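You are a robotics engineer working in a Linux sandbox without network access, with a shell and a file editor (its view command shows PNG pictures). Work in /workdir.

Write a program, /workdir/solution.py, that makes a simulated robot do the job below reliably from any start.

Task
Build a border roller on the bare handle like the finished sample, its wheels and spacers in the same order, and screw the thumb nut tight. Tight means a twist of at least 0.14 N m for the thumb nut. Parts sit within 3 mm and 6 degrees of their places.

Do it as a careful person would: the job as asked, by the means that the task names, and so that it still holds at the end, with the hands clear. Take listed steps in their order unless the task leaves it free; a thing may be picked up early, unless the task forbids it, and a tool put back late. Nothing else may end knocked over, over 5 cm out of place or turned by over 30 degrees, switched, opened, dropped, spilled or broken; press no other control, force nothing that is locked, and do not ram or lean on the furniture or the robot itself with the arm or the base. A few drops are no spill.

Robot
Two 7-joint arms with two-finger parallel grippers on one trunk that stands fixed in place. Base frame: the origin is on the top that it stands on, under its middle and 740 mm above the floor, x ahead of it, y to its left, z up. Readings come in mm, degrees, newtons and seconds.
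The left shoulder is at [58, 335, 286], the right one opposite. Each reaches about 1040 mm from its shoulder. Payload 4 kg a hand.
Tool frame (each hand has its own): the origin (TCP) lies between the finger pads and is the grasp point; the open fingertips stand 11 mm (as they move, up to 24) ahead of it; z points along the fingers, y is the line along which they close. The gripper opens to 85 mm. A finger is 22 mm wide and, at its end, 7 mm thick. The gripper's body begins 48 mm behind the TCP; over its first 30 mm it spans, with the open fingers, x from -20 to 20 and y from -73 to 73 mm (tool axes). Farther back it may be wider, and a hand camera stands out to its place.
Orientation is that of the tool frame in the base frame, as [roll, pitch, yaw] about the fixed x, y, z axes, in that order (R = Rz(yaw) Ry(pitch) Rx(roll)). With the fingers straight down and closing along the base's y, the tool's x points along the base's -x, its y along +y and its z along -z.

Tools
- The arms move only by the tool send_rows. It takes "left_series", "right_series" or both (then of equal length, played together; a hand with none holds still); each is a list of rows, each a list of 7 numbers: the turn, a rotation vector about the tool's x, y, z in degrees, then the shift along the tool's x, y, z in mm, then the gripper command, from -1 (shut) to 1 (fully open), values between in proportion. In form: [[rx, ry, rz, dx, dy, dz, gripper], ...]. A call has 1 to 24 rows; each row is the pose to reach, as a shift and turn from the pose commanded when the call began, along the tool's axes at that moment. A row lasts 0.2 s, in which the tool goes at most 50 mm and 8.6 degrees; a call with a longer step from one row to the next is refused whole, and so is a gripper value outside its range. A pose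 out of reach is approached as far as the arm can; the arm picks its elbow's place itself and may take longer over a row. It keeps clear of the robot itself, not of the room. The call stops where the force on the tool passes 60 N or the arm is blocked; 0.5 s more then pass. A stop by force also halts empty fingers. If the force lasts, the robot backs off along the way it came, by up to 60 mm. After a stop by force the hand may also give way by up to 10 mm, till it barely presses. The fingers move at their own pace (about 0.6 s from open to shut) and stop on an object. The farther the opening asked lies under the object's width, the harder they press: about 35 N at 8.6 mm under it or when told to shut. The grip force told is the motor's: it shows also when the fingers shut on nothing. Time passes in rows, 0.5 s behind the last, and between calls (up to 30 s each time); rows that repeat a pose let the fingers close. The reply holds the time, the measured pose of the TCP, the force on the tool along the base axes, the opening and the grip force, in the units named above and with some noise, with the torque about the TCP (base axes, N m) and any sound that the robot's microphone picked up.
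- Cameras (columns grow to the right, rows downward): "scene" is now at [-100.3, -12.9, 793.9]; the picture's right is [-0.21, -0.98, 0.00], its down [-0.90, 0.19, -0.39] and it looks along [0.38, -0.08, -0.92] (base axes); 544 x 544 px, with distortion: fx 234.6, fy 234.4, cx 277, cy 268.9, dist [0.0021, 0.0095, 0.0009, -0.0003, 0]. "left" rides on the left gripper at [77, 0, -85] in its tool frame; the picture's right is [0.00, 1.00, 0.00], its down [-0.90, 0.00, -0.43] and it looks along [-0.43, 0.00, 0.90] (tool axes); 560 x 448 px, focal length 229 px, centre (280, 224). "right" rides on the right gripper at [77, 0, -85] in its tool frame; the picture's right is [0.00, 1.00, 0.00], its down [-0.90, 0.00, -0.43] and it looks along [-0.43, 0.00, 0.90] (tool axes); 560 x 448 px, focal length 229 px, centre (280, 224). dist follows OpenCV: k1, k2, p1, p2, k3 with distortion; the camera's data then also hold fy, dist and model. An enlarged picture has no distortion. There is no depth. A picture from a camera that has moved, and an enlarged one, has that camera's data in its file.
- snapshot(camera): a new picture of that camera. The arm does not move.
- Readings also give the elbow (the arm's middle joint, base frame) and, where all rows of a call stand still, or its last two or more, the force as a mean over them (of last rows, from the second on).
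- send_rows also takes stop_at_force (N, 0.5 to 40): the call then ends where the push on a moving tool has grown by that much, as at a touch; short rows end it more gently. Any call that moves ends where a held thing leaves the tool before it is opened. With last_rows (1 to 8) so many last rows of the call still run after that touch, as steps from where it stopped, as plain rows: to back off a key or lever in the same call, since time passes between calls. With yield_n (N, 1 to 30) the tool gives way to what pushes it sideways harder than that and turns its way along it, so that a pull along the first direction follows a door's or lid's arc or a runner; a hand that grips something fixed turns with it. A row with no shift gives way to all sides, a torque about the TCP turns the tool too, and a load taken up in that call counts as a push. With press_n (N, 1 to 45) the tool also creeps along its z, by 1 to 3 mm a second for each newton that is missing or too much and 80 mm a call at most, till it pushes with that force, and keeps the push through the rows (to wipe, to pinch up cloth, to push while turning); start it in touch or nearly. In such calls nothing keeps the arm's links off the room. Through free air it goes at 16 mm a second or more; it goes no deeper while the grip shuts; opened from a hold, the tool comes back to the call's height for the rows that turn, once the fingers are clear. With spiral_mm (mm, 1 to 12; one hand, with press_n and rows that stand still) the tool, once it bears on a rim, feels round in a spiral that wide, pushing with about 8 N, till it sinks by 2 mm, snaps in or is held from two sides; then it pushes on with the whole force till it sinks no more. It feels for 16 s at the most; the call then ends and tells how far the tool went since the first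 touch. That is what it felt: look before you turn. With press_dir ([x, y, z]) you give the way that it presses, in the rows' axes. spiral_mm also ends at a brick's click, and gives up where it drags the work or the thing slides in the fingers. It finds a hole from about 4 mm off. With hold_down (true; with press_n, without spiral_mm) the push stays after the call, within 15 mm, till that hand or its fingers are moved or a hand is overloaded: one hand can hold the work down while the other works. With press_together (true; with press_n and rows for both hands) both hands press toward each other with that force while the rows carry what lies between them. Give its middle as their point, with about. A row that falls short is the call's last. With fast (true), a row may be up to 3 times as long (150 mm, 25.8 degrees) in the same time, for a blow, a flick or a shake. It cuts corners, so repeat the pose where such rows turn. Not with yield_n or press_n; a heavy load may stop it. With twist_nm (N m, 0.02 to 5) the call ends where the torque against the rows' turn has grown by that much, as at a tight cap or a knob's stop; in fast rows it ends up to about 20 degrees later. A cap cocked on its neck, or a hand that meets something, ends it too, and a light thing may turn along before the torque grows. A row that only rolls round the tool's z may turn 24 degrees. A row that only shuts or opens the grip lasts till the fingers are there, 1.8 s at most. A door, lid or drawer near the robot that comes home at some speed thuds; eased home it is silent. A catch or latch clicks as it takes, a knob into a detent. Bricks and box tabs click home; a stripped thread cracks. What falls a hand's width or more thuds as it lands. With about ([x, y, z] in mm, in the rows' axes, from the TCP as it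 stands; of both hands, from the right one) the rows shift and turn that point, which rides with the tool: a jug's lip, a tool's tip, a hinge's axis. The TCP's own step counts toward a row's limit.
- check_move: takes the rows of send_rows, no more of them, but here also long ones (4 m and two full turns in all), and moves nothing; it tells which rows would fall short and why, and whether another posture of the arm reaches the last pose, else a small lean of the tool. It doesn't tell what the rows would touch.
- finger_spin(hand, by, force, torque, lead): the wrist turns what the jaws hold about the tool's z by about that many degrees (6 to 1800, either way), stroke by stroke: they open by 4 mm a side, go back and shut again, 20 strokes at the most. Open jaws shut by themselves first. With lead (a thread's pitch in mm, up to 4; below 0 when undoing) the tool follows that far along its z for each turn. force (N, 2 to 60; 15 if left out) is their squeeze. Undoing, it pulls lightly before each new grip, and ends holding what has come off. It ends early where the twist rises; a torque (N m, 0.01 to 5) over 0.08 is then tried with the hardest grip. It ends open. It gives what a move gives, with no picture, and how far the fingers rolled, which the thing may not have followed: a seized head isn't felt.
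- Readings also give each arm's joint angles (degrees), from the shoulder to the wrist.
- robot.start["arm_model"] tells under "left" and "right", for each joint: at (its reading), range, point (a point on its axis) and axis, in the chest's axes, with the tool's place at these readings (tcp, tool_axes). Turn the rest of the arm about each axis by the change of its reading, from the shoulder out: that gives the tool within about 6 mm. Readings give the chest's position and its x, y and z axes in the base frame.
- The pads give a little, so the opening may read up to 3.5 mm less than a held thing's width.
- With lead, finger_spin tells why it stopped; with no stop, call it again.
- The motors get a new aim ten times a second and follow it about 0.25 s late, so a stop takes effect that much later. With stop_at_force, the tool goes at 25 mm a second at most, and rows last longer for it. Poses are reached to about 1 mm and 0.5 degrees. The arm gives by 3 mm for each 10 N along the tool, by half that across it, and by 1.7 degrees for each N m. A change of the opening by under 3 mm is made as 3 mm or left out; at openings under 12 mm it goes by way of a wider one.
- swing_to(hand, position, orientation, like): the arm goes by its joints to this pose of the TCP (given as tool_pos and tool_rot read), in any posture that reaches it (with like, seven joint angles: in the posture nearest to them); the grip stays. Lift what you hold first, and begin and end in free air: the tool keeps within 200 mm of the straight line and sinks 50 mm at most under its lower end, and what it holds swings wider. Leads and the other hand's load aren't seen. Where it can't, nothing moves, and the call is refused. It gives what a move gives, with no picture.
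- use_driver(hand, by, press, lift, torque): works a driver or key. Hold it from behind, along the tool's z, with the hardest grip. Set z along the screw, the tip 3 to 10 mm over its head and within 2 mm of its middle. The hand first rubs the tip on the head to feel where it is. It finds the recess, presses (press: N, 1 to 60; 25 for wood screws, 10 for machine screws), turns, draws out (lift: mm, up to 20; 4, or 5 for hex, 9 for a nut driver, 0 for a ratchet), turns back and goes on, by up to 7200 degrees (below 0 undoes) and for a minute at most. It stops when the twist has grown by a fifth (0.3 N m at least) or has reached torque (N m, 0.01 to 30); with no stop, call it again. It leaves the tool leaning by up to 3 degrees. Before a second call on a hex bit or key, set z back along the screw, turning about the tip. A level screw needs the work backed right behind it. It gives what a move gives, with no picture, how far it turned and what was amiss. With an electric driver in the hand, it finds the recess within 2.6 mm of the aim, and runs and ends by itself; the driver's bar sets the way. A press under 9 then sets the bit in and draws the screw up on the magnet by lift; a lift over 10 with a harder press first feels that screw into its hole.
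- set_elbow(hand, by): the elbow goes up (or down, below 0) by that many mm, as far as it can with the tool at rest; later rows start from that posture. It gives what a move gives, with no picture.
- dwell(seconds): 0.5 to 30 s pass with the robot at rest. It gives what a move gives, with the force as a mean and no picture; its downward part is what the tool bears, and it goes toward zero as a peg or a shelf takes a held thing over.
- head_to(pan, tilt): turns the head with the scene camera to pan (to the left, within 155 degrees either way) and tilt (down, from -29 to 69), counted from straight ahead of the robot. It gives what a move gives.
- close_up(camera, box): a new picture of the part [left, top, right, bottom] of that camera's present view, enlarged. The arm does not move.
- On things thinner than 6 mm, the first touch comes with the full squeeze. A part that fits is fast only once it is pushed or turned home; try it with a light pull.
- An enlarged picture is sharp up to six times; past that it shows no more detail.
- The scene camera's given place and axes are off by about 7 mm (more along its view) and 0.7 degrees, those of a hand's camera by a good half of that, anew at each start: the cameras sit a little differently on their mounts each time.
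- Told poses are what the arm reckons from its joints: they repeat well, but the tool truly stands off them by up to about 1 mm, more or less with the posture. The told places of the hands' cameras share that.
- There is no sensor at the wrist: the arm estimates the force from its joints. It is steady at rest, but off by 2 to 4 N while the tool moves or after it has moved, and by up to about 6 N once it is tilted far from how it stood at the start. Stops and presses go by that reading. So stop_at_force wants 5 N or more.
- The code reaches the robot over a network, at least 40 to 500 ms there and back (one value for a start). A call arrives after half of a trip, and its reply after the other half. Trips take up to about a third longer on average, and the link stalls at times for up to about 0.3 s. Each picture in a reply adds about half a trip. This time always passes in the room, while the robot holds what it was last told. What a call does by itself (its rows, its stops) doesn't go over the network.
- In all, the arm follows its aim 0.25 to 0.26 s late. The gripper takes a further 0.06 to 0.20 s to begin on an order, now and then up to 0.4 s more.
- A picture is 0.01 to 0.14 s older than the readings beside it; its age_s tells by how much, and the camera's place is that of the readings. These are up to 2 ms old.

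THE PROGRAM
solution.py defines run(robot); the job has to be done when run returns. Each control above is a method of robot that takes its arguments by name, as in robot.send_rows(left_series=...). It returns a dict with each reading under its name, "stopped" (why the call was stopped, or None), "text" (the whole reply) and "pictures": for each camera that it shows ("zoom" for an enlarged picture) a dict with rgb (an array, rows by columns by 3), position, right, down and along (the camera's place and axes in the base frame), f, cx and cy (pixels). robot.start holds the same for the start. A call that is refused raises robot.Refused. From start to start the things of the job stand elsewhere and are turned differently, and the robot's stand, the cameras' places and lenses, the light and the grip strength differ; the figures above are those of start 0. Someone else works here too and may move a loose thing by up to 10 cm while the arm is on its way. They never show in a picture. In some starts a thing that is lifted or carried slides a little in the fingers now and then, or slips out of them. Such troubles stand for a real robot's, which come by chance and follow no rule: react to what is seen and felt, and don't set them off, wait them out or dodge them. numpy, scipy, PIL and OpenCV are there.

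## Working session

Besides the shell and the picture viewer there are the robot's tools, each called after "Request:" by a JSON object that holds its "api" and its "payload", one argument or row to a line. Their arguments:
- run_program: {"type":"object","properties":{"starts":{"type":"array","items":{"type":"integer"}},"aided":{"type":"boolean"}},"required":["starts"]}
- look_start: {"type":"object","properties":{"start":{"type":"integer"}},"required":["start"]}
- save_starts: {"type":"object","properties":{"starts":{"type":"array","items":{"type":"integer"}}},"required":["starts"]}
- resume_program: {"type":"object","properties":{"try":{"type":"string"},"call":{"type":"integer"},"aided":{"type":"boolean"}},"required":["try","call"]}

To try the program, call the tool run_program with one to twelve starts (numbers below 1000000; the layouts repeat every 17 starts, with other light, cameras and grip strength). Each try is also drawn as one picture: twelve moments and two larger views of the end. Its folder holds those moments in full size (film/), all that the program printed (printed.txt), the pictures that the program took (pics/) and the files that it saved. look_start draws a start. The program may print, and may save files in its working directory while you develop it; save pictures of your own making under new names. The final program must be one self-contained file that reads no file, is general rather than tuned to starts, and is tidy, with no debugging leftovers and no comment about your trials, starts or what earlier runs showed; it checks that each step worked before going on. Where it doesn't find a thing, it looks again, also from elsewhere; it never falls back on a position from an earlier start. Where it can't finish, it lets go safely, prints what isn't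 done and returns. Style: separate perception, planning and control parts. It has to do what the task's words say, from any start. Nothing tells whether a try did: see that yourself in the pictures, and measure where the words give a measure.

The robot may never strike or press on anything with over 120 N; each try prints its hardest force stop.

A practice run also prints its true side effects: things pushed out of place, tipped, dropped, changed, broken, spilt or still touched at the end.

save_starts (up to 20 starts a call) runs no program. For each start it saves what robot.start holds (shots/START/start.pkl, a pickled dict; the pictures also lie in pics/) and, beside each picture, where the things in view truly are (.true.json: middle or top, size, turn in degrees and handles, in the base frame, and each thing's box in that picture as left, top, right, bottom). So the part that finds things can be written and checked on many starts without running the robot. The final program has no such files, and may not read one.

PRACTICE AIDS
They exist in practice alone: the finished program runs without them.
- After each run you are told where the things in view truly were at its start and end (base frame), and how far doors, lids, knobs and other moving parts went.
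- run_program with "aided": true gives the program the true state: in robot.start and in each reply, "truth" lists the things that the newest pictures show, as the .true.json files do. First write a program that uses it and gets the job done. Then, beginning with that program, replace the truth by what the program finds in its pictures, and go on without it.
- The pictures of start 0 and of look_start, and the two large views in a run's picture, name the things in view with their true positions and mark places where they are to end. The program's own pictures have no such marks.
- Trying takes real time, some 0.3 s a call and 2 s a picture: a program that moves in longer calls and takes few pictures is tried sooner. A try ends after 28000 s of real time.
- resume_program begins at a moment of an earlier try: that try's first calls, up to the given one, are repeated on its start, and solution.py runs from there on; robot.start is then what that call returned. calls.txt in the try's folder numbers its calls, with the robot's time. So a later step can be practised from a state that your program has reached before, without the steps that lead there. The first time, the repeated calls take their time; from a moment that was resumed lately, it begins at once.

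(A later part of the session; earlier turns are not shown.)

```bash
cd /workdir && cat src/00_head.py src/10_geometry.py src/20_shapes.py src/22_parts.py
```

```text
import itertools
from dataclasses import dataclass

import cv2
import numpy as np
from numpy.lib.stride_tricks import sliding_window_view
from scipy.optimize import least_squares
from scipy.spatial.transform import Rotation

# ----------------------------------------------------------------------------
# Geometry
# ----------------------------------------------------------------------------

UP = np.array([0.0, 0.0, 1.0])


def unit(v):
    v = np.asarray(v, float)
    return v / np.linalg.norm(v, axis=-1, keepdims=True)


def turn(axis, degrees):
    return Rotation.from_rotvec(unit(axis) * degrees, degrees=True).as_matrix()


def heading(degrees):
    a = np.radians(degrees)
    return np.array([np.cos(a), np.sin(a), 0.0])


def bearing(v):
    return float(np.degrees(np.arctan2(v[1], v[0])))


def wrap(degrees, period=360.0):
    return (degrees + period / 2) % period - period / 2


def angle_between(a, b):
    return float(np.degrees(np.arctan2(np.linalg.norm(np.cross(a, b)), np.dot(a, b))))


def shortest_turn(a, b):
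    """The least rotation that takes direction a to direction b."""
    axis = np.cross(a, b)
    if np.linalg.norm(axis) < 1e-9:
        return np.eye(3) if np.dot(a, b) > 0 else turn(np.cross(a, [0.6, 0.8, 0.0]), 180)
    return turn(axis, angle_between(a, b))


class Pose:
    """A rigid placement: position p and rotation matrix R."""

    def __init__(self, p=(0, 0, 0), R=None):
        self.p = np.array(p, float)
        self.R = np.eye(3) if R is None else np.array(R, float)

    def __matmul__(self, other):
        return Pose(self.p + self.R @ other.p, self.R @ other.R)

    def inverse(self):
        return Pose(-self.R.T @ self.p, self.R.T)

    def to_world(self, points):
        return np.asarray(points, float) @ self.R.T + self.p

    def to_local(self, points):
        return (np.asarray(points, float) - self.p) @ self.R

    def shifted(self, by):
        return Pose(self.p + by, self.R)

    def along(self, distance):
        return self.shifted(self.axis * distance)

    def spun(self, degrees):
        return Pose(self.p, self.R @ turn(UP, degrees))

    def turned(self, R, about):
        return Pose(about + R @ (self.p - about), R @ self.R)

    @property
    def axis(self):
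        return self.R[:, 2]

    @property
    def tilt(self):
        return angle_between(self.axis, UP)

    @property
    def yaw(self):
        return bearing(self.R[:, 0])

    def angle_to(self, other):
        return float(np.degrees(Rotation.from_matrix(self.R.T @ other.R).magnitude()))

    def toward(self, other, share):
        rotation = Rotation.from_matrix(other.R @ self.R.T).as_rotvec()
        return Pose(self.p + share * (other.p - self.p), Rotation.from_rotvec(share * rotation).as_matrix() @ self.R)

    def upright(self):
        return Pose(self.p, shortest_turn(self.axis, UP) @ self.R)


def straight_path(waypoints, step=45.0, turn_step=8.0):
    """Poses along straight lines through the waypoints, at most a step apart; the first is left out."""
    path = []
    for start, goal in zip(waypoints, waypoints[1:]):
        count = int(np.ceil(max(np.linalg.norm(goal.p - start.p) / step, start.angle_to(goal) / turn_step, 1)))
        path += [start.toward(goal, share) for share in np.arange(1, count + 1) / count]
    return path


# ----------------------------------------------------------------------------
# The parts
# ----------------------------------------------------------------------------

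def polygon_norm(xy, sides):
    """Distance from the axis, measured so that a regular polygon is a circle."""
    r = np.hypot(xy[..., 0], xy[..., 1])
    if not sides:
        return r
    step = 2 * np.pi / sides
    off = np.arctan2(xy[..., 1], xy[..., 0]) % step - step / 2
    return r * np.cos(off) / np.cos(step / 2)


class Shape:
    """The edges of a part in its own frame: z along the axis from the underside.

    rims:   (z, radius, sides, weight), a circle where sides is 0
    walls:  (z0, z1, radius, sides, weight), seen by their outline or corners
    lines:  (start, end, weight)
    solids: (z0, z1, radius, sides, bore, bore sides), which hide edges
    boxes:  (low corner, high corner), which hide edges too
    """

    def __init__(self, rims=(), walls=(), lines=(), solids=(), boxes=(), spacing=1.2):
        self.rims, self.walls, self.solids, self.boxes, self.spacing = rims, walls, solids, boxes, spacing
        self.round_walls = [w for w in walls if not w[3]]
        parts = [self._line(*line) for line in lines]
        for z, radius, sides, weight in rims:
            if sides:
                ring = self._corners(radius, sides)
                parts += [self._line(a + z * UP, b + z * UP, weight)
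                          for a, b in zip(ring, np.roll(ring, -1, 0))]
            else:
                ring = self._corners(radius, max(12, int(2 * np.pi * radius / spacing)))
                parts.append((ring + z * UP, np.cross(UP, ring) / radius, np.full(len(ring), weight)))
        for z0, z1, radius, sides, weight in walls:
            parts += [self._line(c + z0 * UP, c + z1 * UP, weight) for c in self._corners(radius, sides)]
        self.fixed = [tuple(np.concatenate(x) for x in zip(*parts))]

    @staticmethod
    def stacked(layers, above=-1.0):
        """One shape of several (shape, height) on one axis, with only the edges above a height."""
        rims = [(z + rim[0], *rim[1:]) for shape, z in layers for rim in shape.rims if z + rim[0] > above]
        walls = [(max(z + wall[0], above), z + wall[1], *wall[2:]) for shape, z in layers for wall in shape.walls
                 if z + wall[1] > above]
        solids = [(z + solid[0], z + solid[1], *solid[2:]) for shape, z in layers for solid in shape.solids]
        return Shape(rims=rims, walls=walls, solids=solids)

    @staticmethod
    def _corners(radius, count):
        a = np.arange(count) * 2 * np.pi / max(count, 1)
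        return radius * np.stack([np.cos(a), np.sin(a), 0 * a], 1)

    def _line(self, a, b, weight):
        a, b = np.array(a, float), np.array(b, float)
        count = max(2, int(np.linalg.norm(b - a) / self.spacing))
        t = (np.arange(count)[:, None] + 1.0) / (count + 1)
        return a + t * (b - a), np.tile(unit(b - a), (count, 1)), np.full(count, weight)

    def edges(self, eye, stride=1):
        """Points, tangents and weights of the edges that an eye at this place sees."""
        parts = list(self.fixed)
        reach = np.hypot(eye[0], eye[1])
        for z0, z1, radius, _, weight in self.round_walls:
            if reach > 1.3 * radius:
                for side in (-1, 1):
                    c = radius * heading(bearing(eye) + side * np.degrees(np.arccos(radius / reach)))
                    parts.append(self._line(c + z0 * UP, c + z1 * UP, weight))
        points, tangents, weights = (np.concatenate(x)[::stride] for x in zip(*parts))
        seen = ~self.hides(points, eye)
        return points[seen], tangents[seen], weights[seen]

    def hides(self, points, eye, skin=0.12):
        """Which points lie behind this shape."""
        rays = unit(eye - points)
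        rays[np.abs(rays) < 1e-6] = 1e-6
        hidden = np.zeros(len(points), bool)
        for z0, z1, radius, sides, bore, bore_sides in self.solids:
            t = np.sort((np.array([z0 + skin, z1 - skin]) - points[:, 2:]) / rays[:, 2:], 1)
            nearest = -(points[:, :2] * rays[:, :2]).sum(1) / (rays[:, :2] ** 2).sum(1)
            low, high = np.maximum(t[:, :1], 0), t[:, 1:]
            across = (radius + bore) / 2 / np.hypot(rays[:, :1], rays[:, 1:2])
            steps = np.hstack([low, high, nearest[:, None] + across * [-1, 0, 1], low + [0.5, 1.5, 4, 8, 14]])
            xy = points[:, None, :2] + np.clip(steps, low, high)[..., None] * rays[:, None, :2]
            inside = (polygon_norm(xy, sides) < radius - skin) & (polygon_norm(xy, bore_sides) > bore + skin)
            hidden |= inside.any(1) & (high > low)[:, 0]
        for low, high in self.boxes:
            t = np.sort(np.stack([(np.add(low, skin) - points) / rays, (np.subtract(high, skin) - points) / rays]), 0)
            hidden |= np.maximum(t[0].max(1), 0) < t[1].min(1)
        return hidden


def outline_of(corners, weight):
    return [(a, b, weight) for a, b in zip(corners, np.roll(corners, -1, 0))]


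def rectangle(low, high, z, weight):
    return outline_of([(low[0], low[1], z), (high[0], low[1], z), (high[0], high[1], z), (low[0], high[1], z)], weight)


def keyed_ring(radius, height, underside):
    """A chamfered ring with a chamfered six-sided bore."""
    return Shape(
        rims=[(height, radius - 0.6, 0, 0.5), (height - 0.6, radius, 0, 1.0), (0.6, radius, 0, underside),
              (height, 10.8, 6, 1.5), (height - 1.2, 9.55, 6, 1.5), (1.2, 9.55, 6, 0.7)],
        solids=[(0.6, height - 0.6, radius, 0, 10.6, 6), (1.2, height - 1.2, 12, 0, 9.55, 6),
                (0, height, radius - 0.6, 0, 10.8, 6)])


@dataclass(frozen=True, eq=False)
class Kind:
    """A sort of thing. Its frame has z along its axis, from its underside."""
    name: str
    shape: Shape
    drums: tuple               # its bulk, as cylinders (z0, z1, radius)
    rim: tuple                 # the circle by which it is spotted: (z, radius)
    face: tuple = None         # a circle that shows its colour: (z, radius)
    period: float = 1          # the turn after which it looks the same
    width: float = 0           # between the fingers
    flats: bool = False        # the fingers have to meet its flats
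    has_grip: bool = False     # a wooden grip runs along its x
    least_fit: float = 0.52    # the share of its edges that a picture has to show

    @property
    def height(self):
        return max(z1 for _, z1, _ in self.drums)


BOARD_TOP = 8.0
BOARD_HALF = np.array([330.0, 105.0])
GRIP_BOX = (np.array([50.0, -15.0, 0.0]), np.array([150.0, 15.0, 20.0]))
TANG_BOX = (np.array([12.0, -11.0, 0.0]), np.array([50.0, 11.0, 5.0]))
AXLE_TIP = 92.0
CORE_SEAT = 8.6
CORE_LENGTH = 64.6
FLANGE = 4.0

BOARD = Shape(lines=rectangle(-BOARD_HALF, BOARD_HALF, BOARD_TOP, 1.0) + rectangle(-BOARD_HALF, BOARD_HALF, 0, 0.5),
              boxes=[((*-BOARD_HALF, 0), (*BOARD_HALF, BOARD_TOP))], spacing=4.0)
FINGER = Shape(lines=[((0, 0, 0), (0, 0, -38), 1.0)], boxes=[((-12, -4, -60), (12, 4, 0))])
AXLE = Shape(rims=[(3.8, 21.9, 0, 1.0), (8.3, 8.9, 0, 0.5), (81.8, 4, 0, 1.0), (AXLE_TIP - 1, 3, 0, 1.5), (AXLE_TIP, 2, 0, 2.0)],
             walls=[(9, 81.8, 4, 0, 0.4), (83, AXLE_TIP - 1, 3, 0, 1.5)],
             solids=[(0, 8.3, 8.9, 0, -1, 0), (8, 81.8, 4, 0, -1, 0), (81, AXLE_TIP - 1, 3, 0, -1, 0)])

WHEEL = Kind('wheel', keyed_ring(26.0, 14.0, 0.15), ((0, 14, 27.2),), rim=(14, 26), face=(14, 21), period=60, width=53)
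SPACER = Kind('spacer', keyed_ring(16.95, 9.0, 0.6), ((0, 9, 17),), rim=(9, 17), face=(9, 13.8), period=60, width=34)
COLLAR = Kind('end collar',
              Shape(rims=[(9, 17.95, 0, 1.0), (9, 4.35, 0, 2.0), (0, 17.95, 0, 0.6)], solids=[(0, 9, 17.95, 0, 4.35, 0)]),
              ((0, 9, 18),), rim=(9, 18), face=(9, 11), width=36, least_fit=0.62)
NUT = Kind('thumb nut',
           Shape(rims=[(14, 15, 12, 1.0), (14, 3.25, 0, 2.0), (4, 15, 12, 0.6)], solids=[(4, 14, 15, 12, 3.25, 0)]),
           ((0, 14, 15),), rim=(14, 15), face=(14, 9), period=30, width=29, flats=True, least_fit=0.6)
CORE = Kind('core',
            Shape(rims=[(CORE_LENGTH, 9.25, 6, 1.5), (CORE_LENGTH, 4.35, 0, 1.5), (FLANGE, 18, 0, 1.0), (0, 18, 0, 0.6),
                        (0, 4.35, 0, 1.0), (FLANGE, 9.25, 6, 0.3)],
                  walls=[(FLANGE, CORE_LENGTH, 9.25, 6, 0.3)],
                  solids=[(0, FLANGE, 18, 0, 4.35, 0), (3, CORE_LENGTH, 9.25, 6, 4.35, 0)]),
            ((0, FLANGE, 18), (0, CORE_LENGTH, 9.3)), rim=(FLANGE, 18), face=(CORE_LENGTH, 6.3), period=60, width=16,
            flats=True, least_fit=0.6)
SAMPLE = Kind('sample',
              Shape(rims=[(97, 15, 12, 1.5), (97, 3.25, 0, 2.0), (87, 15, 12, 0.5), (82.4, 17.95, 0, 0.7),
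                          (73.4, 17.95, 0, 0.7), (72.4, 26, 0, 0.4)],
                    solids=[(87, 97, 15, 12, 3.25, 0), (73.4, 82.4, 17.95, 0, -1, 0)]),
              ((0, 73, 27.2), (0, 97, 18)), rim=(97, 15), face=(97, 9), period=30, has_grip=True)
PARTS = (CORE, WHEEL, SPACER, COLLAR, NUT)
KEYED = (WHEEL, SPACER)


def on_its_side(kind, yaw):
    """The axes of a part that lies with its top toward yaw; the core's top end drops to the ground."""
    return turn(UP, yaw) @ turn((0, 1, 0), 98 if kind is CORE else 90)


def seats(kinds):
    """The height above the handle's underside at which each of these parts sits, when stacked in turn."""
    heights, z = [], CORE_SEAT
    for kind in kinds:
        z = {COLLAR: CORE_SEAT + CORE_LENGTH, NUT: SAMPLE.height - NUT.height}.get(kind, z)
        heights.append(z)
        z += FLANGE if kind is CORE else kind.height + 0.1
    return heights


def roller(kinds, above=-1.0):
    """The handle with these parts on it, as a kind of thing; its shape has the edges above a height."""
    layers = list(zip(kinds, seats(kinds)))
    drums = [(0, CORE_SEAT, 22), (0, AXLE_TIP, 4)] + [(z + z0, z + z1, r) for kind, z in layers for z0, z1, r in kind.drums]
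    drums += [(AXLE_TIP, AXLE_TIP + NUT.height, 15)] * (NUT in kinds)
    rim = max([(3.8, 22)] + [(z + kind.rim[0], kind.rim[1]) for kind, z in layers if kind is WHEEL])
    shape = Shape.stacked([(AXLE, 0)] + [(kind.shape, z) for kind, z in layers], above)
    return Kind('handle', shape, tuple(drums), rim, period=60 if kinds else 1, width=30, has_grip=True, least_fit=0.38)
```

```bash
cd /workdir && cat src/30_view.py src/32_things.py src/33_sample.py src/35_calib.py
```

```text
# ----------------------------------------------------------------------------
# Perception: pictures and edge fitting
# ----------------------------------------------------------------------------

EDGE_BINS = 8


def directed_edges(image, faint=0.004, spread=2):
    """For each edge direction, how clearly such an edge lies near each pixel (0 to 1)."""
    image = cv2.GaussianBlur(image, (0, 0), 0.7)
    gx, gy = cv2.Scharr(image, -1, 1, 0) / 32, cv2.Scharr(image, -1, 0, 1) / 32
    xx, yy, xy = (gx * gx).sum(2), (gy * gy).sum(2), (gx * gy).sum(2)
    power, direction = np.hypot(xx - yy, 2 * xy), 0.5 * np.arctan2(2 * xy, xx - yy)
    ridge = (power / (cv2.dilate(power, np.ones((3, 3))) + 1e-9)) ** 2
    strength = ridge * power / (power + max(6 * float(np.median(power)), faint))
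    maps = [strength * np.cos(direction - k * np.pi / EDGE_BINS) ** 8 for k in range(EDGE_BINS)]
    return np.stack([cv2.GaussianBlur(cv2.dilate(m, np.ones((spread, spread))), (0, 0), 0.8) for m in maps])


class View:
    """A picture with its camera; mount is the correction to the camera's told pose."""

    def __init__(self, picture, mount=Pose()):
        axes = np.stack([picture['right'], picture['down'], picture['along']], 1)
        self.told = Pose(picture['position'], Rotation.from_matrix(axes).as_matrix())
        self.camera = self.told @ mount
        self.f = float(picture['f'])
        self.centre = np.array([picture['cx'], picture['cy']], float) - 0.5
        self.image = np.asarray(picture['rgb'], np.float32)
        self.size = np.array(self.image.shape[1::-1])
        self.blockers = []
        self._smooth, self._edges = {}, {}

    def project(self, points):
        c = self.camera.to_local(points)
        return self.centre + self.f * c[..., :2] / np.maximum(c[..., 2:], 1.0)

    def point_at(self, pixel, height):
        """The point at this height that a pixel shows."""
        ray = self.camera.R @ np.append((pixel - self.centre) / self.f, 1)
        return self.camera.p + ray * (height - self.camera.p[2]) / min(ray[2], -0.01)

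    def scale(self, point):
        """Pixels for a millimetre at this point."""
        return self.f / max(self.camera.to_local(point)[2], 1.0)

    def contains(self, pixels, margin=2):
        return ((pixels > margin) & (pixels < self.size - 1 - margin)).all(-1)

    def smooth(self, sigma):
        sigma = round(max(sigma, 0.6), 1)
        if sigma not in self._smooth:
            self._smooth[sigma] = cv2.GaussianBlur(np.sqrt(self.image + 12), (0, 0), sigma)
        return self._smooth[sigma]

    def edge_maps(self, zoom):
        if zoom not in self._edges:
            small = cv2.resize(self.smooth(0.6), None, fx=zoom, fy=zoom, interpolation=cv2.INTER_AREA)
            self._edges[zoom] = directed_edges(small)
        return self._edges[zoom]

    def from_above(self, centre, reach, cell=1.0):
        """The level plane round a point as it would look from far above, at cell mm a pixel."""
        size, distance = int(2 * reach / cell), 1e5
        above = View({'position': centre + distance * UP, 'right': (1, 0, 0), 'down': (0, -1, 0), 'along': -UP,
                      'f': distance / cell, 'cx': size / 2, 'cy': size / 2, 'rgb': np.zeros((size, size, 3))})
        y, x = (np.mgrid[:size, :size] - above.centre[0]) * cell
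        pixels = self.project(centre + np.stack([x, -y, 0 * x], -1)).astype(np.float32)
        image = cv2.GaussianBlur(self.image, (0, 0), 0.4 * cell * self.scale(centre))
        above.image = cv2.remap(image, pixels, None, cv2.INTER_LINEAR, borderMode=cv2.BORDER_REPLICATE)
        return above

    def colours(self, points):
        """The picture's colours at these points, as far as it shows them."""
        u = self.project(points)
        u = np.round(u[self.contains(u) & ~self.blocked(points)]).astype(int)
        return self.image[u[:, 1], u[:, 0]]

    def blocked(self, points):
        hidden = np.zeros(len(points), bool)
        for shape, pose in self.blockers:
            hidden |= shape.hides(pose.to_local(points), pose.to_local(self.camera.p))
        return hidden

    def outline(self, shape, pose, stride=1):
        """A shape's visible edge points (its frame), with their tangents and weights."""
        points, tangents, weights = shape.edges(pose.to_local(self.camera.p), stride)
        seen = ~self.blocked(pose.to_world(points))
        return points[seen], tangents[seen], weights[seen]

    def normals(self, world, tangents):
        u = self.project(world)
        t = unit(self.project(world + 0.05 * tangents) - u + 1e-9)
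        return u, np.stack([-t[:, 1], t[:, 0]], 1)


def match(view, shape, guesses, reach, cell=0.5, keep=3, stride=2):
    """Slides each guessed pose up to reach (mm) across the picture; the best (score, pose)."""
    scale = view.scale(guesses[0].p)
    zoom = min(1.0, 2 ** (round(2 * np.log2(1 / (cell * scale))) / 2))
    n = int(np.ceil(reach * scale * zoom))
    maps = np.pad(view.edge_maps(zoom), ((0, 0), (2 * n + 1,) * 2, (2 * n + 1,) * 2), constant_values=0.15)
    windows = sliding_window_view(maps, (2 * n + 1, 2 * n + 1), axis=(1, 2))
    found = []
    for pose in guesses:
        points, tangents, weights = view.outline(shape, pose, stride)
        if len(points) < 6:
            continue
        u, normals = view.normals(pose.to_world(points), tangents @ pose.R.T)
        u = np.clip(np.round((u + 0.5) * zoom).astype(int) + n + 1, 0, np.array(windows.shape[2:0:-1]) - 1)
        bins = np.round(np.arctan2(normals[:, 1], normals[:, 0]) * EDGE_BINS / np.pi).astype(int) % EDGE_BINS
        total = np.einsum('i,ijk->jk', weights.astype(np.float32), windows[bins, u[:, 1], u[:, 0]])
        y, x = np.unravel_index(np.argmax(total), total.shape)
        middle = pose.to_world(weights @ points / weights.sum())
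        moved = view.point_at(view.project(middle) + (np.array([x, y]) - n) / zoom, middle[2])
        found.append((float(total[y, x] / weights.sum()), pose.shifted(moved - middle)))
    return sorted(found, key=lambda item: -item[0])[:keep]


def nearest_edges(view, pixels, normals, window, scale):
    """For each point, the offset (mm) along its normal to the best edge, and that edge's clearness."""
    blur = max(0.6, 0.2 * window * scale)
    step = max(0.5, blur / 2)
    count = int(np.ceil((2.5 * window * scale + 1) / step)) + 2
    offsets = np.arange(-count, count + 1) * step
    spread = max(1.0, 0.25 * scale)
    along = np.stack([normals[:, 1], -normals[:, 0]], 1)[:, None] * spread
    grid = pixels[:, None] + offsets[None, :, None] * normals[:, None]
    strips = [cv2.remap(view.smooth(blur), (grid + k * along).astype(np.float32), None, cv2.INTER_LINEAR,
                        borderMode=cv2.BORDER_REPLICATE) for k in (-1.5, -0.5, 0.5, 1.5)]
    profile = sum(strips) / 4
    slope = np.linalg.norm(profile[:, 2:] - profile[:, :-2], axis=2) / (2 * step)
    askew = np.linalg.norm(strips[3] - strips[0], axis=2)[:, 2:-2] / (3 * spread)
    before, here, after = slope[:, :-2], slope[:, 1:-1], slope[:, 2:]
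    peak = (here >= before) & (here > after)
    place = offsets[2:-2] + step * 0.5 * (before - after) / np.minimum(before - 2 * here + after, -1e-6)
    place = np.where(peak, place, 0) / scale
    clear = peak * here ** 2 / (here ** 2 + 4 * askew ** 2 + (0.14 / blur) ** 2)
    pick = np.argmax(clear * here ** 0.25 * np.exp(-0.5 * (place / window) ** 2), 1)
    rows = np.arange(len(pick))
    return place[rows, pick], clear[rows, pick]


def edge_pulls(view, outline, pose, window):
    """How a view's edges pull at a pose: the normal equations, and the weight that agrees and that is in view."""
    points, tangents, weights = outline
    world = pose.to_world(points)
    pixels, normals = view.normals(world, tangents @ pose.R.T)
    inside = view.contains(pixels)
    if inside.sum() < 8:
        return np.zeros((6, 6)), np.zeros(6), 0.0, 0.0
    world, pixels, normals, weights = world[inside], pixels[inside], normals[inside], weights[inside]
    scale = view.scale(world.mean(0))
    window = max(window, 1.6 / scale)
    offset, clear = nearest_edges(view, pixels, normals, window, scale)
    agree = weights * clear * np.exp(-0.5 * (offset / (0.7 * window)) ** 2)
    c = view.camera.to_local(world)
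    pull = np.column_stack([normals, -(normals * c[:, :2]).sum(1) / c[:, 2]]) @ view.camera.R.T
    J = np.hstack([pull, np.cross(world - pose.p, pull)])
    w = agree * 0.15 / window ** 2
    return (J.T * w) @ J, J.T @ (w * offset), agree.sum(), weights.sum()


def refine(views, shape, pose, windows=(1.2, 0.8, 0.4, 0.2), slack=(5.0, 5.0, 10.0), prior=None):
    """Fits a pose to the pictures' edges. Returns the share of edges that agree, and the pose.

    slack tells how far the prior pose may be off: sideways, in height (mm) and in tilt (degrees).
    """
    prior = prior or pose
    stiffness = 1 / np.array([slack[0], slack[0], slack[1], *np.radians([slack[2], slack[2], 20])]) ** 2
    score = 0.0
    for window in windows:
        outlines = [view.outline(shape, pose) for view in views]
        whole = max(outline[2].sum() for outline in outlines)
        for _ in range(3):
            A, b, agreeing, shown = map(sum, zip(*[edge_pulls(*pair, pose, window) for pair in zip(views, outlines)]))
            score = float(agreeing / max(shown, 0.7 * whole, 1.0))
            away = np.append(prior.p - pose.p, np.cross(pose.axis, prior.axis))
            step = np.linalg.solve(A + np.diag(stiffness), b + stiffness * away)
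            pose = Pose(pose.p + step[:3], Rotation.from_rotvec(step[3:]).as_matrix() @ pose.R)
    return score, pose


def best_fit(view, shape, guesses, reach, cell=0.5, keep=3, **options):
    """The best (score, pose) that the guesses lead to."""
    fits = [refine([view], shape, pose, **options) for _, pose in match(view, shape, guesses, reach, cell, keep)]
    return max(fits, key=lambda fit: fit[0], default=(0.0, guesses[0]))


# ----------------------------------------------------------------------------
# Perception: finding things
# ----------------------------------------------------------------------------

@dataclass(eq=False)
class Thing:
    kind: Kind
    pose: Pose
    score: float = 1.0
    colour: np.ndarray = None

    @property
    def middle(self):
        return self.pose.along(self.kind.height / 2).p


def ring(z, radius, count=24):
    return np.array([radius * heading(a) + z * UP for a in np.linspace(0, 360, count, endpoint=False)])


def chroma(colour):
    return np.ptp(colour, axis=-1) / (np.max(colour, axis=-1) + 1.0)


def hue(colour):
    """In degrees from red."""
    r, g, b = np.moveaxis(colour, -1, 0)
    return np.degrees(np.arctan2(np.sqrt(3) * (g - b), 2 * r - g - b))


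def face_colour(view, kind, pose):
    if kind.face is None:
        return None
    colours = view.colours(pose.to_world(ring(*kind.face)))
    return np.median(colours, 0) if len(colours) > 6 else None


def colour_suits(kind, colour):
    if colour is None:
        return kind.face is None
    if kind is WHEEL:
        return chroma(colour) > 0.2
    if kind in (NUT, SAMPLE):
        return chroma(colour) > 0.15 and abs(hue(colour) - 50) < 30
    if kind is SPACER:
        return colour.max() < 135 and np.ptp(colour) < 35
    return chroma(colour) < 0.4 and colour.max() > 50


def round_spots(view, height, radii, least=0.27, most=12):
    """Places on a level plane round which the picture shows a rim, the clearest first."""
    above = view.from_above(view.point_at(view.size / 2, height), 260)
    maps = directed_edges(above.smooth(0.6), faint=0.025, spread=3)
    directions = range(4 * EDGE_BINS)
    rims = [sum(np.roll(maps[round(k / 2) % EDGE_BINS], np.round(-r * heading(k * 90 / EDGE_BINS)[:2]).astype(int), (1, 0))
                for k in directions) / len(directions) for r in radii]
    clear = cv2.GaussianBlur(np.max(rims, 0), (0, 0), 1)
    peaks = np.argwhere((clear == cv2.dilate(clear, np.ones((21, 21)))) & (clear > least))
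    spots = [above.point_at(peak[::-1], height) for peak in sorted(peaks, key=lambda peak: -clear[tuple(peak)])]
    return [spot for spot in spots if view.contains(view.project(spot), 12 * view.scale(spot))][:most]


def settled(view, kind, score, pose):
    """The same fit lying flat on the board or the table, if the picture agrees with that."""
    if pose.tilt > 25 or pose.p[2] > 2.5 * BOARD_TOP:
        return score, pose
    height = kind.rim[0]
    rim, level = view.project(pose.along(height).p), pose.upright().R
    fits = [refine([view], kind.shape, Pose(view.point_at(rim, floor + height), level).along(-height), slack=(5, 0.1, 0.1))
            for floor in (0.0, BOARD_TOP)]
    flat_score, flat = max(fits, key=lambda fit: fit[0])
    doubt = 0.03 + 0.3 / view.scale(pose.p) ** 2
    return max(score, flat_score), flat if flat_score > score - doubt else pose


def rough_fits(view, kind, guesses, reach):
    halves = (0, kind.period / 2) if kind.period > 1 else (0,)
    return match(view, kind.shape, [pose.spun(a) for pose in guesses for a in halves], reach, cell=1.0, keep=3)


def confirm(view, kind, rough):
    """The thing that the rough fits lead to, if it holds up; else None."""
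    fits = [best_fit(view, kind.shape, [pose.spun(a) for a in np.arange(0, kind.period, 6)], 2.0, keep=1)
            for score, pose in rough if score > max(0.9 * rough[0][0], 0.25)]
    if not fits:
        return None
    score, pose = settled(view, kind, *max(fits, key=lambda fit: fit[0] - fit[1].tilt / 600))
    colour = face_colour(view, kind, pose)
    return Thing(kind, pose, score, colour) if score > kind.least_fit and colour_suits(kind, colour) else None


def locate(view, kind, guesses, reach):
    """The thing of this kind that the picture shows within reach (mm) of a guessed pose, or None."""
    return confirm(view, kind, rough_fits(view, kind, guesses, reach))


def resting_guesses(kind, centre):
    """Poses in which a thing could rest with the middle of its rim at this point: flat, or on an edge."""
    tilts = (4,) if kind.has_grip else (7, 14) if kind is CORE else (15, 30)
    attitudes = [np.eye(3)] + [turn(heading(a), tilt) for tilt in tilts for a in range(0, 360, 45)]
    return [Pose(centre, R).along(-kind.rim[0]) for R in attitudes]


def locate_again(view, thing, reach):
    """A known thing as the picture shows it now, or None."""
    kind, pose = thing.kind, thing.pose
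    guesses = [pose] + (resting_guesses(kind, pose.along(kind.rim[0]).p) if pose.tilt < 45 else [])
    seen = locate(view, kind, guesses, reach)
    return gripped([view], seen) if kind.has_grip else seen


def brownness(view, points):
    u = view.project(points)
    inside = view.contains(u)
    u = np.round(np.where(inside[..., None], u, 0)).astype(int)
    colours = view.image[u[..., 1], u[..., 0]]
    return inside * np.where((abs(hue(colours) - 14) < 14) & (chroma(colours) > 0.25), 1.0, -1.0)


def gripped(views, thing):
    """A roller with its x turned along its brown grip; None if there is no such grip."""
    if thing is None:
        return None
    low, high = GRIP_BOX
    points = np.array(list(itertools.product(np.linspace(low[0] + 3, high[0] - 3, 16),
                                             np.linspace(low[1] + 3, high[1] - 3, 9), (4, high[2] - 3))))
    world = np.array([thing.pose.spun(a).to_world(points) for a in range(360)])
    share = sum(brownness(view, world).mean(1) for view in views)
    if share.max() < 0.2:
        return None
    offsets = np.arange(-12, 13)
    weights = np.maximum(share[(share.argmax() + offsets) % 360] - 0.6 * share.max(), 0)
    return Thing(thing.kind, thing.pose.spun(share.argmax() + weights @ offsets / weights.sum()), thing.score)


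def find_board(view):
    """The parts board in a picture from the head, with its x pointing to the left, or None."""
    ahead = np.array([350.0, 0.0, BOARD_TOP])
    above = view.from_above(ahead, 600, cell=2.5)
    guesses = [Pose(ahead - BOARD_TOP * UP).spun(a) for a in np.arange(0, 180, 1.5)]
    score, pose = best_fit(above, BOARD, guesses, 220, cell=5, windows=(8, 4), slack=(20, 0.1, 0.1))
    return pose if score > 0.35 else None


def covers(view, thing, spot):
    """Whether a known thing accounts for what the picture shows at this spot."""
    for z0, z1, radius in thing.kind.drums:
        for z in np.linspace(z0, z1, 6):
            centre = thing.pose.along(z).p
            if np.linalg.norm(view.point_at(view.project(spot), centre[2]) - centre) < radius + 3:
                return True
    low, high = GRIP_BOX
    x, y, _ = thing.pose.to_local(view.point_at(view.project(spot), thing.pose.p[2] + high[2]))
    return thing.kind.has_grip and 0 < x < high[0] and low[1] < y < high[1]


def best_of(things):
    return max(filter(None, things), key=lambda thing: thing.score - thing.kind.least_fit, default=None)


def find_roller(views, kind, known=()):
    """The handle or the sample, apart from the known things; or None."""
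    found = []
    for view in views:
        for spot in round_spots(view, BOARD_TOP - 2 + kind.rim[0], (kind.rim[1],), least=0.3, most=4):
            if not any(covers(view, thing, spot) for thing in known):
                found.append(gripped(views, locate(view, kind, resting_guesses(kind, spot), 5)))
    return best_of(found)


def identify(view, spot):
    """The part whose rim the picture shows at this spot, or None."""
    rough = {}
    for kind in PARTS:
        centre = view.point_at(view.project(spot), BOARD_TOP - 3 + kind.rim[0])
        rough[kind] = rough_fits(view, kind, resting_guesses(kind, centre), 5)
    best = max(fits[0][0] for fits in rough.values() if fits)
    return best_of(confirm(view, kind, fits) for kind, fits in rough.items() if fits and fits[0][0] > max(0.7 * best, 0.33))


def find_parts(views, known):
    """The parts that lie in the pictures, apart from the known things."""
    found = []
    for view in views:
        for spot in round_spots(view, BOARD_TOP + 7, (14, 16, 18, 21, 24, 26)):
            if not any(covers(view, thing, spot) for thing in known + found):
                found += filter(None, [identify(view, spot)])
    return found


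def find_lying_core(view, known):
    """The core on its side, apart from the known things; or None."""
    pixels = itertools.product(*[np.linspace(0, size, 9)[1::2] for size in view.size])
    spots = [view.point_at(np.array(pixel), 17) for pixel in pixels]
    reach = 0.7 * np.linalg.norm(spots[5] - spots[9])
    attitudes = [on_its_side(CORE, yaw) for yaw in range(0, 360, 6)]
    rough = [match(view, CORE.shape, [Pose(spot, R).along(-20) for R in attitudes], reach, cell=2.0, keep=1, stride=4)
             for spot in spots]
    rough = [fit for fit in sum(rough, []) if not any(covers(view, thing, fit[1].along(20).p) for thing in known)]
    found = [locate(view, CORE, [pose.turned(turn(UP, a), pose.along(20).p) for a in range(-9, 10, 3)], 6)
             for _, pose in sorted(rough, key=lambda fit: -fit[0])[:4]]
    return best_of(found)


def locate_spindle(view, stacks, pose):
    """The pose of the axle's foot, turned like the core, with one of these stacks on it; or None."""
    tops = [roller(stack, above=60 if stack else -1) for stack in stacks]
    fits = [best_fit(view, top.shape, [pose.spun(a) for a in np.arange(0, top.period, 5)], 10, slack=(5, 0.2, 0.5)) for top in tops]
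    score, seen = max(fits, key=lambda fit: fit[0])
    log('spindle', [round(f[0], 2) for f in fits], seen.along(85).p, round(seen.tilt, 2), round(wrap(seen.yaw, 60), 1))  # DBG
    return seen.along(85).upright().along(-85) if score > 0.4 else None


def locate_on_axle(view, kind, seat, room):
    """A part on the axle, on its seat or up to room (mm) above that; or None."""
    guesses = [seat.along(z).spun(a) for z in np.arange(0, room, 1.5) for a in np.arange(0, kind.period, 10)]
    score, pose = best_fit(view, kind.shape, guesses, 0.8, keep=4, slack=(0.4, 3, 2))
    colour = face_colour(view, kind, pose)
    return Thing(kind, pose, score, colour) if score > kind.least_fit and colour_suits(kind, colour) else None


def locate_held(view, kind, pose):
    """The true pose of a part that should be at about this pose between the fingers: (score, pose)."""
    leans = [pose] + [pose.turned(turn(view.camera.R[:, 0], a), pose.along(kind.height - 5).p) for a in (-24, -16, -8, 8, 16, 24)]
    rough = rough_fits(view, kind, leans, 12)
    fits = [best_fit(view, kind.shape, [guess.spun(a) for a in np.arange(0, kind.period, 6)], 2.0, keep=1) for _, guess in rough]
    return max(fits, key=lambda fit: fit[0], default=(0.0, pose))


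def wheel_colour(views, pose):
    """The colour of a stacked wheel between the dark stamps on its side, or None."""
    colours = []
    for view in views:
        facing = bearing(pose.to_local(view.camera.p))
        points = [26 * heading(facing + a) + z * UP for a in range(-50, 51, 3) for z in np.linspace(2, 12, 8)]
        colours += list(view.colours(pose.to_world(points)))
    if len(colours) < 50:
        return None
    vivid = sorted(colours, key=np.ptp)[-len(colours) // 3:]
    return np.median(vivid, 0)


def read_stack(views, pose):
    """The wheels and spacers on the roller at this pose, from the bottom up; None if that is not clear."""
    fits = []
    for kinds in set(itertools.permutations([WHEEL] * 3 + [SPACER] * 2)):
        layers = list(zip(kinds, seats((CORE, *kinds))[1:]))
        outside = Shape(rims=[(z + h, kind.width / 2 - 0.4, 0, 1.0) for kind, z in layers for h in (0.4, kind.height - 0.4)],
                        solids=[(z, z + kind.height, kind.width / 2 - 0.6, 0, -1, 0) for kind, z in layers])
        fits.append((refine(views, outside, pose, windows=(1.2, 0.8), slack=(0.3, 0.3, 0.1))[0], layers))
    fits.sort(key=lambda fit: -fit[0])
    log('stack', [(round(s, 2), ''.join(k.name[0] for k, _ in l)) for s, l in fits[:3]])  # DBG
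    stack = [Thing(kind, pose.along(z), colour=wheel_colour(views, pose.along(z)) if kind is WHEEL else None)
             for kind, z in fits[0][1]]
    clear = fits[0][0] > fits[1][0] + 0.03 and all(thing.colour is not None for thing in stack if thing.kind is WHEEL)
    return stack if clear else None


def solve_mount(sightings, height):
    """The camera's offset from its told pose, from sightings of one point at a known height.

    A sighting is (told camera pose, the point in the camera's frame).
    Returns the offset, the point, and the largest disagreement left, in mm.
    """
    def unpack(x):
        return Pose(x[:3], Rotation.from_rotvec(x[3:6], degrees=True).as_matrix())

    def misses(x):
        for told, seen in sightings:
            miss = (told @ unpack(x)).to_local(x[6:]) - seen
            depth = miss @ unit(seen)
            yield miss - depth * unit(seen), depth * (150 / np.linalg.norm(seen)) ** 2

    def residuals(x):
        rows = [np.append(side / 0.2, depth / 1.0) for side, depth in misses(x)]
        return np.hstack(rows + [x[:3] / 4.0, x[3:6] / 0.5, (x[8] - height) / 0.5])

    first = np.mean([told.to_world(seen) for told, seen in sightings], 0)
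    x = least_squares(residuals, np.hstack([np.zeros(6), first]), loss='soft_l1', f_scale=2).x
    return unpack(x), x[6:], max(np.linalg.norm(side) for side, _ in misses(x))
```

```bash
cd /workdir && cat src/40_kinematics.py; cat dev/dbg.py dev/lib.py dev/lg.sh; ls runs | tail -20
```

```text
# ----------------------------------------------------------------------------
# Planning: the robot's shape and reach
# ----------------------------------------------------------------------------

FULL_OPENING = 85.0
READY_POSTURE = (0, 25, -40, 88, 15, 75, 0)    # elbow up, fingers down


def fingertip(opening):
    """How far the fingertips stand ahead of the TCP; they swing forward as they shut."""
    def swing(width):
        return np.sqrt(57.0 ** 2 - (width / 2 - 5.5) ** 2)
    return 11.0 + swing(opening) - swing(FULL_OPENING)


def hand_spheres(opening):
    """Spheres (x, y, z, radius) in the tool frame that cover the hand and the wrist."""
    half, tip = opening / 2, fingertip(opening)
    balls = []
    for side in (-1, 1):
        for x in (-8, 0, 8):
            balls += [(x, side * (half + 3.5), tip - back, 3.5) for back in (3.5, 9)]
            balls += [(x * 0.6, side * (half + 7), tip - back, 7) for back in (15, 25, 35)]
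        for t in np.linspace(0, 1, 4):
            y, z = (1 - t) * (half + 22) + t * 60, (1 - t) * (tip - 53) - t * 78
            balls += [(x, side * y, z, 13) for x in (-6, 6)]
        balls += [(x, side * y, -156, 18) for x in (45, 64) for y in (10, 30)]
    balls += [(0, y, -68, 20) for y in (-20, 0, 20)]
    balls += [(48, 0, -92, 15), (48, 0, -110, 15), (-48, 0, -93, 17), (-48, 0, -110, 17), (58, 0, -115, 12),
              (80, 0, -100, 22)]
    balls += [(0, 0, z, 42) for z in range(-115, -320, -34)]
    return np.array(balls, float)


def tool_facing(direction, yaw):
    """The tool's axes with the fingers along direction and the camera looking toward yaw."""
    level = np.column_stack([-heading(yaw), heading(yaw + 90), -UP])
    return shortest_turn(-UP, unit(direction)) @ level


class Linkage:
    """Forward and inverse kinematics of one arm, for many postures at once."""

    def __init__(self, start, name):
        model = start['arm_model'][name]
        chest = Pose(start['chest position'], np.transpose(start['chest axes']))
        self.rest, self.limits = np.radians(model['at']), np.radians(model['range'])
        self.points = chest.to_world(model['point'])
        self.axes = unit(np.array(model['axis']) @ chest.R.T)
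        self.tool = chest @ Pose(model['tcp'], Rotation.from_matrix(np.transpose(model['tool_axes'])).as_matrix())
        self.shoulder = self.points[1]

    def forward(self, q):
        """Each joint's point and axis, and the tool's position and axes."""
        q = np.atleast_2d(q)
        R, t = np.tile(np.eye(3), (len(q), 1, 1)), np.zeros((len(q), 3))
        points, axes = np.empty((2, len(q), 7, 3))
        for j in range(7):
            points[:, j], axes[:, j] = R @ self.points[j] + t, R @ self.axes[j]
            R = R @ Rotation.from_rotvec((q[:, j:j + 1] - self.rest[j]) * self.axes[j]).as_matrix()
            t = points[:, j] - R @ self.points[j]
        return points, axes, R @ self.tool.p + t, R @ self.tool.R

    def _step(self, q, p, R, free=np.ones(7)):
        """The least change of the joints that takes the tool toward a pose, and how far off it is."""
        points, axes, tcp, tool = self.forward(q)
        miss = np.hstack([(p - tcp) / 300, Rotation.from_matrix(R @ tool.transpose(0, 2, 1)).as_rotvec()])
        J = np.concatenate([np.cross(axes, tcp[:, None] - points) / 300, axes], 2) * free[:, None]
        step = (J @ np.linalg.solve(J.transpose(0, 2, 1) @ J + 3e-4 * np.eye(6), miss[..., None]))[..., 0]
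        return step * np.minimum(1, 0.4 / (np.abs(step).max(1, keepdims=True) + 1e-9)), np.linalg.norm(miss, axis=1)

    def inverse(self, poses, rolls):
        """Elbow-up joint angles for each pose, given the upper arm's roll, and whether they reach it."""
        p, R = np.array([pose.p for pose in poses]), np.array([pose.R for pose in poses])
        wrist = p - R[:, :, 2] * np.linalg.norm(self.tool.p - self.points[5]) - self.shoulder
        q = np.tile(np.radians(READY_POSTURE), (len(p), 1))
        ready = self.forward(q[0])[0][0, 5] - self.shoulder
        q[:, 0] += self.axes[0, 2] * (np.arctan2(wrist[:, 1], wrist[:, 0]) - np.arctan2(ready[1], ready[0]))
        spin = self.forward(q)[3].transpose(0, 2, 1) @ R
        q[:, 6] += np.sign(self.axes[6] @ self.tool.axis) * np.arctan2(spin[:, 1, 0] - spin[:, 0, 1],
                                                                       spin[:, 0, 0] + spin[:, 1, 1])
        for _ in range(25):
            q[:, 2] += np.clip(rolls - q[:, 2], -0.2, 0.2)
            step, miss = self._step(q, p, R, free=np.arange(7) != 2)
            q += step
        return wrap(q, 2 * np.pi), miss < 0.005

    def follow(self, joints, path):
        """The joint angles that the arm takes along a path of rows; None if it loses the path."""
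        q, track = np.radians([joints]), []
        for pose in path:
            for _ in range(3):
                step, miss = self._step(q, pose.p, pose.R)
                q = q + step
            if miss[0] > 0.005:
                return None
            track.append(q[0])
        return np.array(track)

    def bulk(self, joints):
        """The arm as an obstacle for the other arm."""
        points, _, tcp, _ = (x[0] for x in self.forward(np.radians(joints)))
        links = [(points[1] * [1, 1, 0], points[1], 55), (points[1], points[3], 55), (points[3], points[5], 55),
                 (points[5], points[6], 50), (points[6], tcp, 75)]
        return Obstacles(drums=[(Pose(a, shortest_turn(UP, b - a)), radius, np.linalg.norm(b - a)) for a, b, radius in links])

    def strain(self, q, surroundings):
        """What each posture costs; infinite if it will not do.

        Good postures keep the joints off their ends, and the elbow ahead of the shoulder and in the clear.
        """
        spare = np.degrees(np.minimum(q - self.limits[:, 0], self.limits[:, 1] - q))
        points = self.forward(q)[0]
        t = np.linspace(0, 1, 7)[:, None]
        links = [points[:, None, a] + t * (points[:, None, b] - points[:, None, a]) for a, b in ((1, 3), (3, 5))]
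        gap = surroundings.distance(np.concatenate(links, 1)).min(1) - 55
        elbow = points[:, 3] - self.shoulder
        outward = np.sign(self.shoulder[1]) * elbow[:, 1] - elbow[:, 0]
        cost = (np.maximum(0, 1 - spare / [25, 25, 25, 20, 25, 25, 50]) ** 2).sum(1) * 4
        cost += np.maximum(0, 1 - gap / 110) ** 2 * 4 + (np.degrees(q[:, 2]) / 45 + 1) ** 2 * 0.2
        cost += np.maximum(0, outward) / 50
        cost[(spare.min(1) < 4) | (spare[:, 6] < 8) | (gap < 25) | (outward > 90) | (elbow[:, 2] < 60)] = np.inf
        return cost

    def postures(self, poses, surroundings):
        """The best joint angles (degrees) for each pose, and their cost: infinite where there are none."""
        rolls = np.radians([-60, -45, -30, -10, 15])
        q, reached = self.inverse([pose for pose in poses for _ in rolls], np.tile(rolls, len(poses)))
        cost = np.where(reached, self.strain(q, surroundings), np.inf).reshape(len(poses), len(rolls))
        return np.degrees(q.reshape(len(poses), len(rolls), 7)[np.arange(len(poses)), cost.argmin(1)]), cost.min(1)


class Obstacles:
    """Boxes and cylinders that a hand has to keep clear of."""

    def __init__(self, boxes=(), drums=()):
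        self.boxes, self.drums = list(boxes), list(drums)

    def __add__(self, other):
        return Obstacles(self.boxes + other.boxes, self.drums + other.drums)

    def distance(self, points):
        """Each point's distance from the nearest obstacle; negative inside one."""
        gaps = []
        for pose, low, high in self.boxes:
            local = pose.to_local(points)
            gaps.append(np.maximum(low - local, local - high))
        for pose, radius, height in self.drums:
            local = pose.to_local(points)
            gaps.append(np.stack([np.hypot(local[..., 0], local[..., 1]) - radius,
                                  np.maximum(-local[..., 2], local[..., 2] - height)], -1))
        nearest = np.full(np.shape(points)[:-1], 1000.0)
        for gap in gaps:
            nearest = np.minimum(nearest, np.linalg.norm(np.maximum(gap, 0), axis=-1) + np.minimum(gap.max(-1), 0))
        return nearest

    def clearance(self, poses, balls):
        """For each tool pose, how far the tool's spheres stay from the obstacles."""
        centres = np.array([pose.to_world(balls[:, :3]) for pose in poses])
        return (self.distance(centres) - balls[:, 3]).min(1)


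TRUNK = Obstacles(boxes=[(Pose(), (-122, -27, 45), (78, 27, 112))],
                  drums=[(Pose(), 51, 60), (Pose((4, 0, 104), turn((0, 1, 0), -14.5)), 18, 700)])



import pickle as _pk, time as _tm
def _pack(pic):
    d=dict(pic); d['rgb']=cv2.imencode('.png',np.ascontiguousarray(pic['rgb'][:,:,::-1]))[1]; return d
_LOG=open('log.txt','w'); np.set_printoptions(precision=2,suppress=True,linewidth=200,legacy='1.25')
def log(*a):
    print(*[np.round(x,2) if isinstance(x,(np.ndarray,float)) else x for x in a],file=_LOG,flush=True)
_call=Rig.call
_N=[0]
def _dcall(self,control,**k):
    _N[0]+=1
    try: r=_call(self,control,**k)
    except Trouble as e:
        log('#',_N[0],control,'REFUSED',e); raise
    h=k.get('hand') or ('right' if 'right_series' in k else 'left')
    if control=='close_up':
        _pk.dump((_pack(r['pictures']['zoom']),dict({a:b for a,b in self.readings.items() if a not in('pictures','text','arm_model')},mount=(self.left.mount.p,self.left.mount.R)),r.get('truth'),getattr(self,'tag','')),open('z%04d.pkl'%_N[0],'wb'))
        log('#',_N[0],'close_up',k['camera'],getattr(self,'tag',''))
    elif control=='check_move':
        if 'short' in r['text']: log('#',_N[0],r['text'])
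    elif h+'_tool_pos' in r:
        extra=[l for l in r['text'].split('\n') if not l.startswith(('left_','right_','chest','head pan','time_s','left joints','right joints'))]
        log('#',_N[0],r['time_s'],control,h,{a:b for a,b in k.items() if not a.endswith('series') and a not in('hand','position','orientation','like')} or '',r[h+'_tool_pos'],r[h+'_tool_rot'],'F',r[h+'_contact_force'],'T',r[h+'_torque'],'w',r[h+'_grip_width'],r[h+'_grasp_force'],'q',[round(x) for x in r[h+'_joint angles']],' | '.join(extra))
    return r
Rig.call=_dcall
import glob,pickle,sys,json,time,os
for _f in sorted(glob.glob('/workdir/src/*.py')): exec(compile(open(_f).read(),_f,'exec'))
np.set_printoptions(precision=2,suppress=True,linewidth=200)
def load(f): return pickle.load(open(f,'rb'))
def draw(view,items,up=1):
    im=np.clip(view.image,0,255).astype(np.uint8)[:,:,::-1].copy()
    if up>1: im=cv2.resize(im,None,fx=up,fy=up,interpolation=cv2.INTER_CUBIC)
    for k,(shape,pose) in enumerate(items):
        pts,_,w=view.outline(shape,pose)
        for u in view.project(pose.to_world(pts)):
            if np.abs(u).max()<5000: cv2.circle(im,tuple(np.round(((u+.5)*up-.5)*16).astype(int)),12,[(0,0,255),(255,255,0),(0,255,0)][k%3],-1,cv2.LINE_AA,4)
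    return im
def sheet(ims,cols,f='/workdir/dev/m.png',W=None,H=None,labels=None):
    W=W or max(i.shape[1] for i in ims); H=H or max(i.shape[0] for i in ims); out=[]
    for k,im in enumerate(ims):
        s=min(W/im.shape[1],H/im.shape[0],1); im=cv2.resize(im,None,fx=s,fy=s,interpolation=cv2.INTER_AREA)
        c=np.zeros((H,W,3),np.uint8); c[:im.shape[0],:im.shape[1]]=im[:H,:W]
        if labels: cv2.putText(c,str(labels[k]),(3,13),0,0.45,(0,255,255),1)
        out.append(c)
    while len(out)%cols: out.append(np.zeros((H,W,3),np.uint8))
    cv2.imwrite(f,np.vstack([np.hstack(out[i:i+cols]) for i in range(0,len(out),cols)]))
def loadz(f):
    pic,rd,truth,tag=load(f); pic=dict(pic); pic['rgb']=cv2.imdecode(pic['rgb'],1)[:,:,::-1]; return pic,rd,truth,tag
def log(*a): print(*[np.round(x,2) if isinstance(x,(np.ndarray,float)) else x for x in a])
def viewz(f):
    pic,rd,tr,tag=loadz(f); v=View(pic,Pose(*rd['mount'])); v.rd,v.truth,v.tag=rd,tr,tag; return v
def tool(v,h='left'): return Pose(v.rd[h+'_tool_pos'],Rotation.from_euler('xyz',v.rd[h+'_tool_rot'],degrees=True).as_matrix())
np.set_printoptions(legacy='1.25')
class FakeRobot:
    class Refused(Exception): pass
    def __init__(s,n): s.start=load(f'/workdir/shots/{n}/start.pkl')
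def fake_job(run,n=None):
    """job with the readings of the last close-up of a run"""
    vs=[viewz(f) for f in sorted(glob.glob(f'/workdir/runs/{run}/z*.pkl'))]
    j=Job(FakeRobot(int(run.split('start')[1])%17)); v=vs[-1] if n is None else vs[n]
    j.rig.readings=v.rd; j.hand.mount=Pose(*vs[-1].rd['mount']); j.hand.aim=j.hand.pose; j.holder.aim=j.holder.pose
    l=[l for l in open(f'/workdir/runs/{run}/log.txt') if l.startswith('board')][0].replace('[',' ').replace(']',' ').split()
    j.board=Pose([float(x) for x in l[1:4]]).spun(float(l[4]))
    return j,vs
#!/bin/bash
# lg.sh run [from-pattern]: compact log
sed -n "/${2:-^mount}/,\$p" /workdir/runs/$1/log.txt | grep -v close_up | sed -e 's/send_rows //; s/ left / L /; s/ right / R /; s/, /,/g' | cut -c1-${3:-230}
007_start3
007_start6
007_start8
008_start4
009_start4
010_start4
011_start4
012_start4
013_start4
014_start4
015_start4
016_start4
017_start4
018_start4
019_start0
019_start1
019_start4
020_start0
020_start1
020_start4
```

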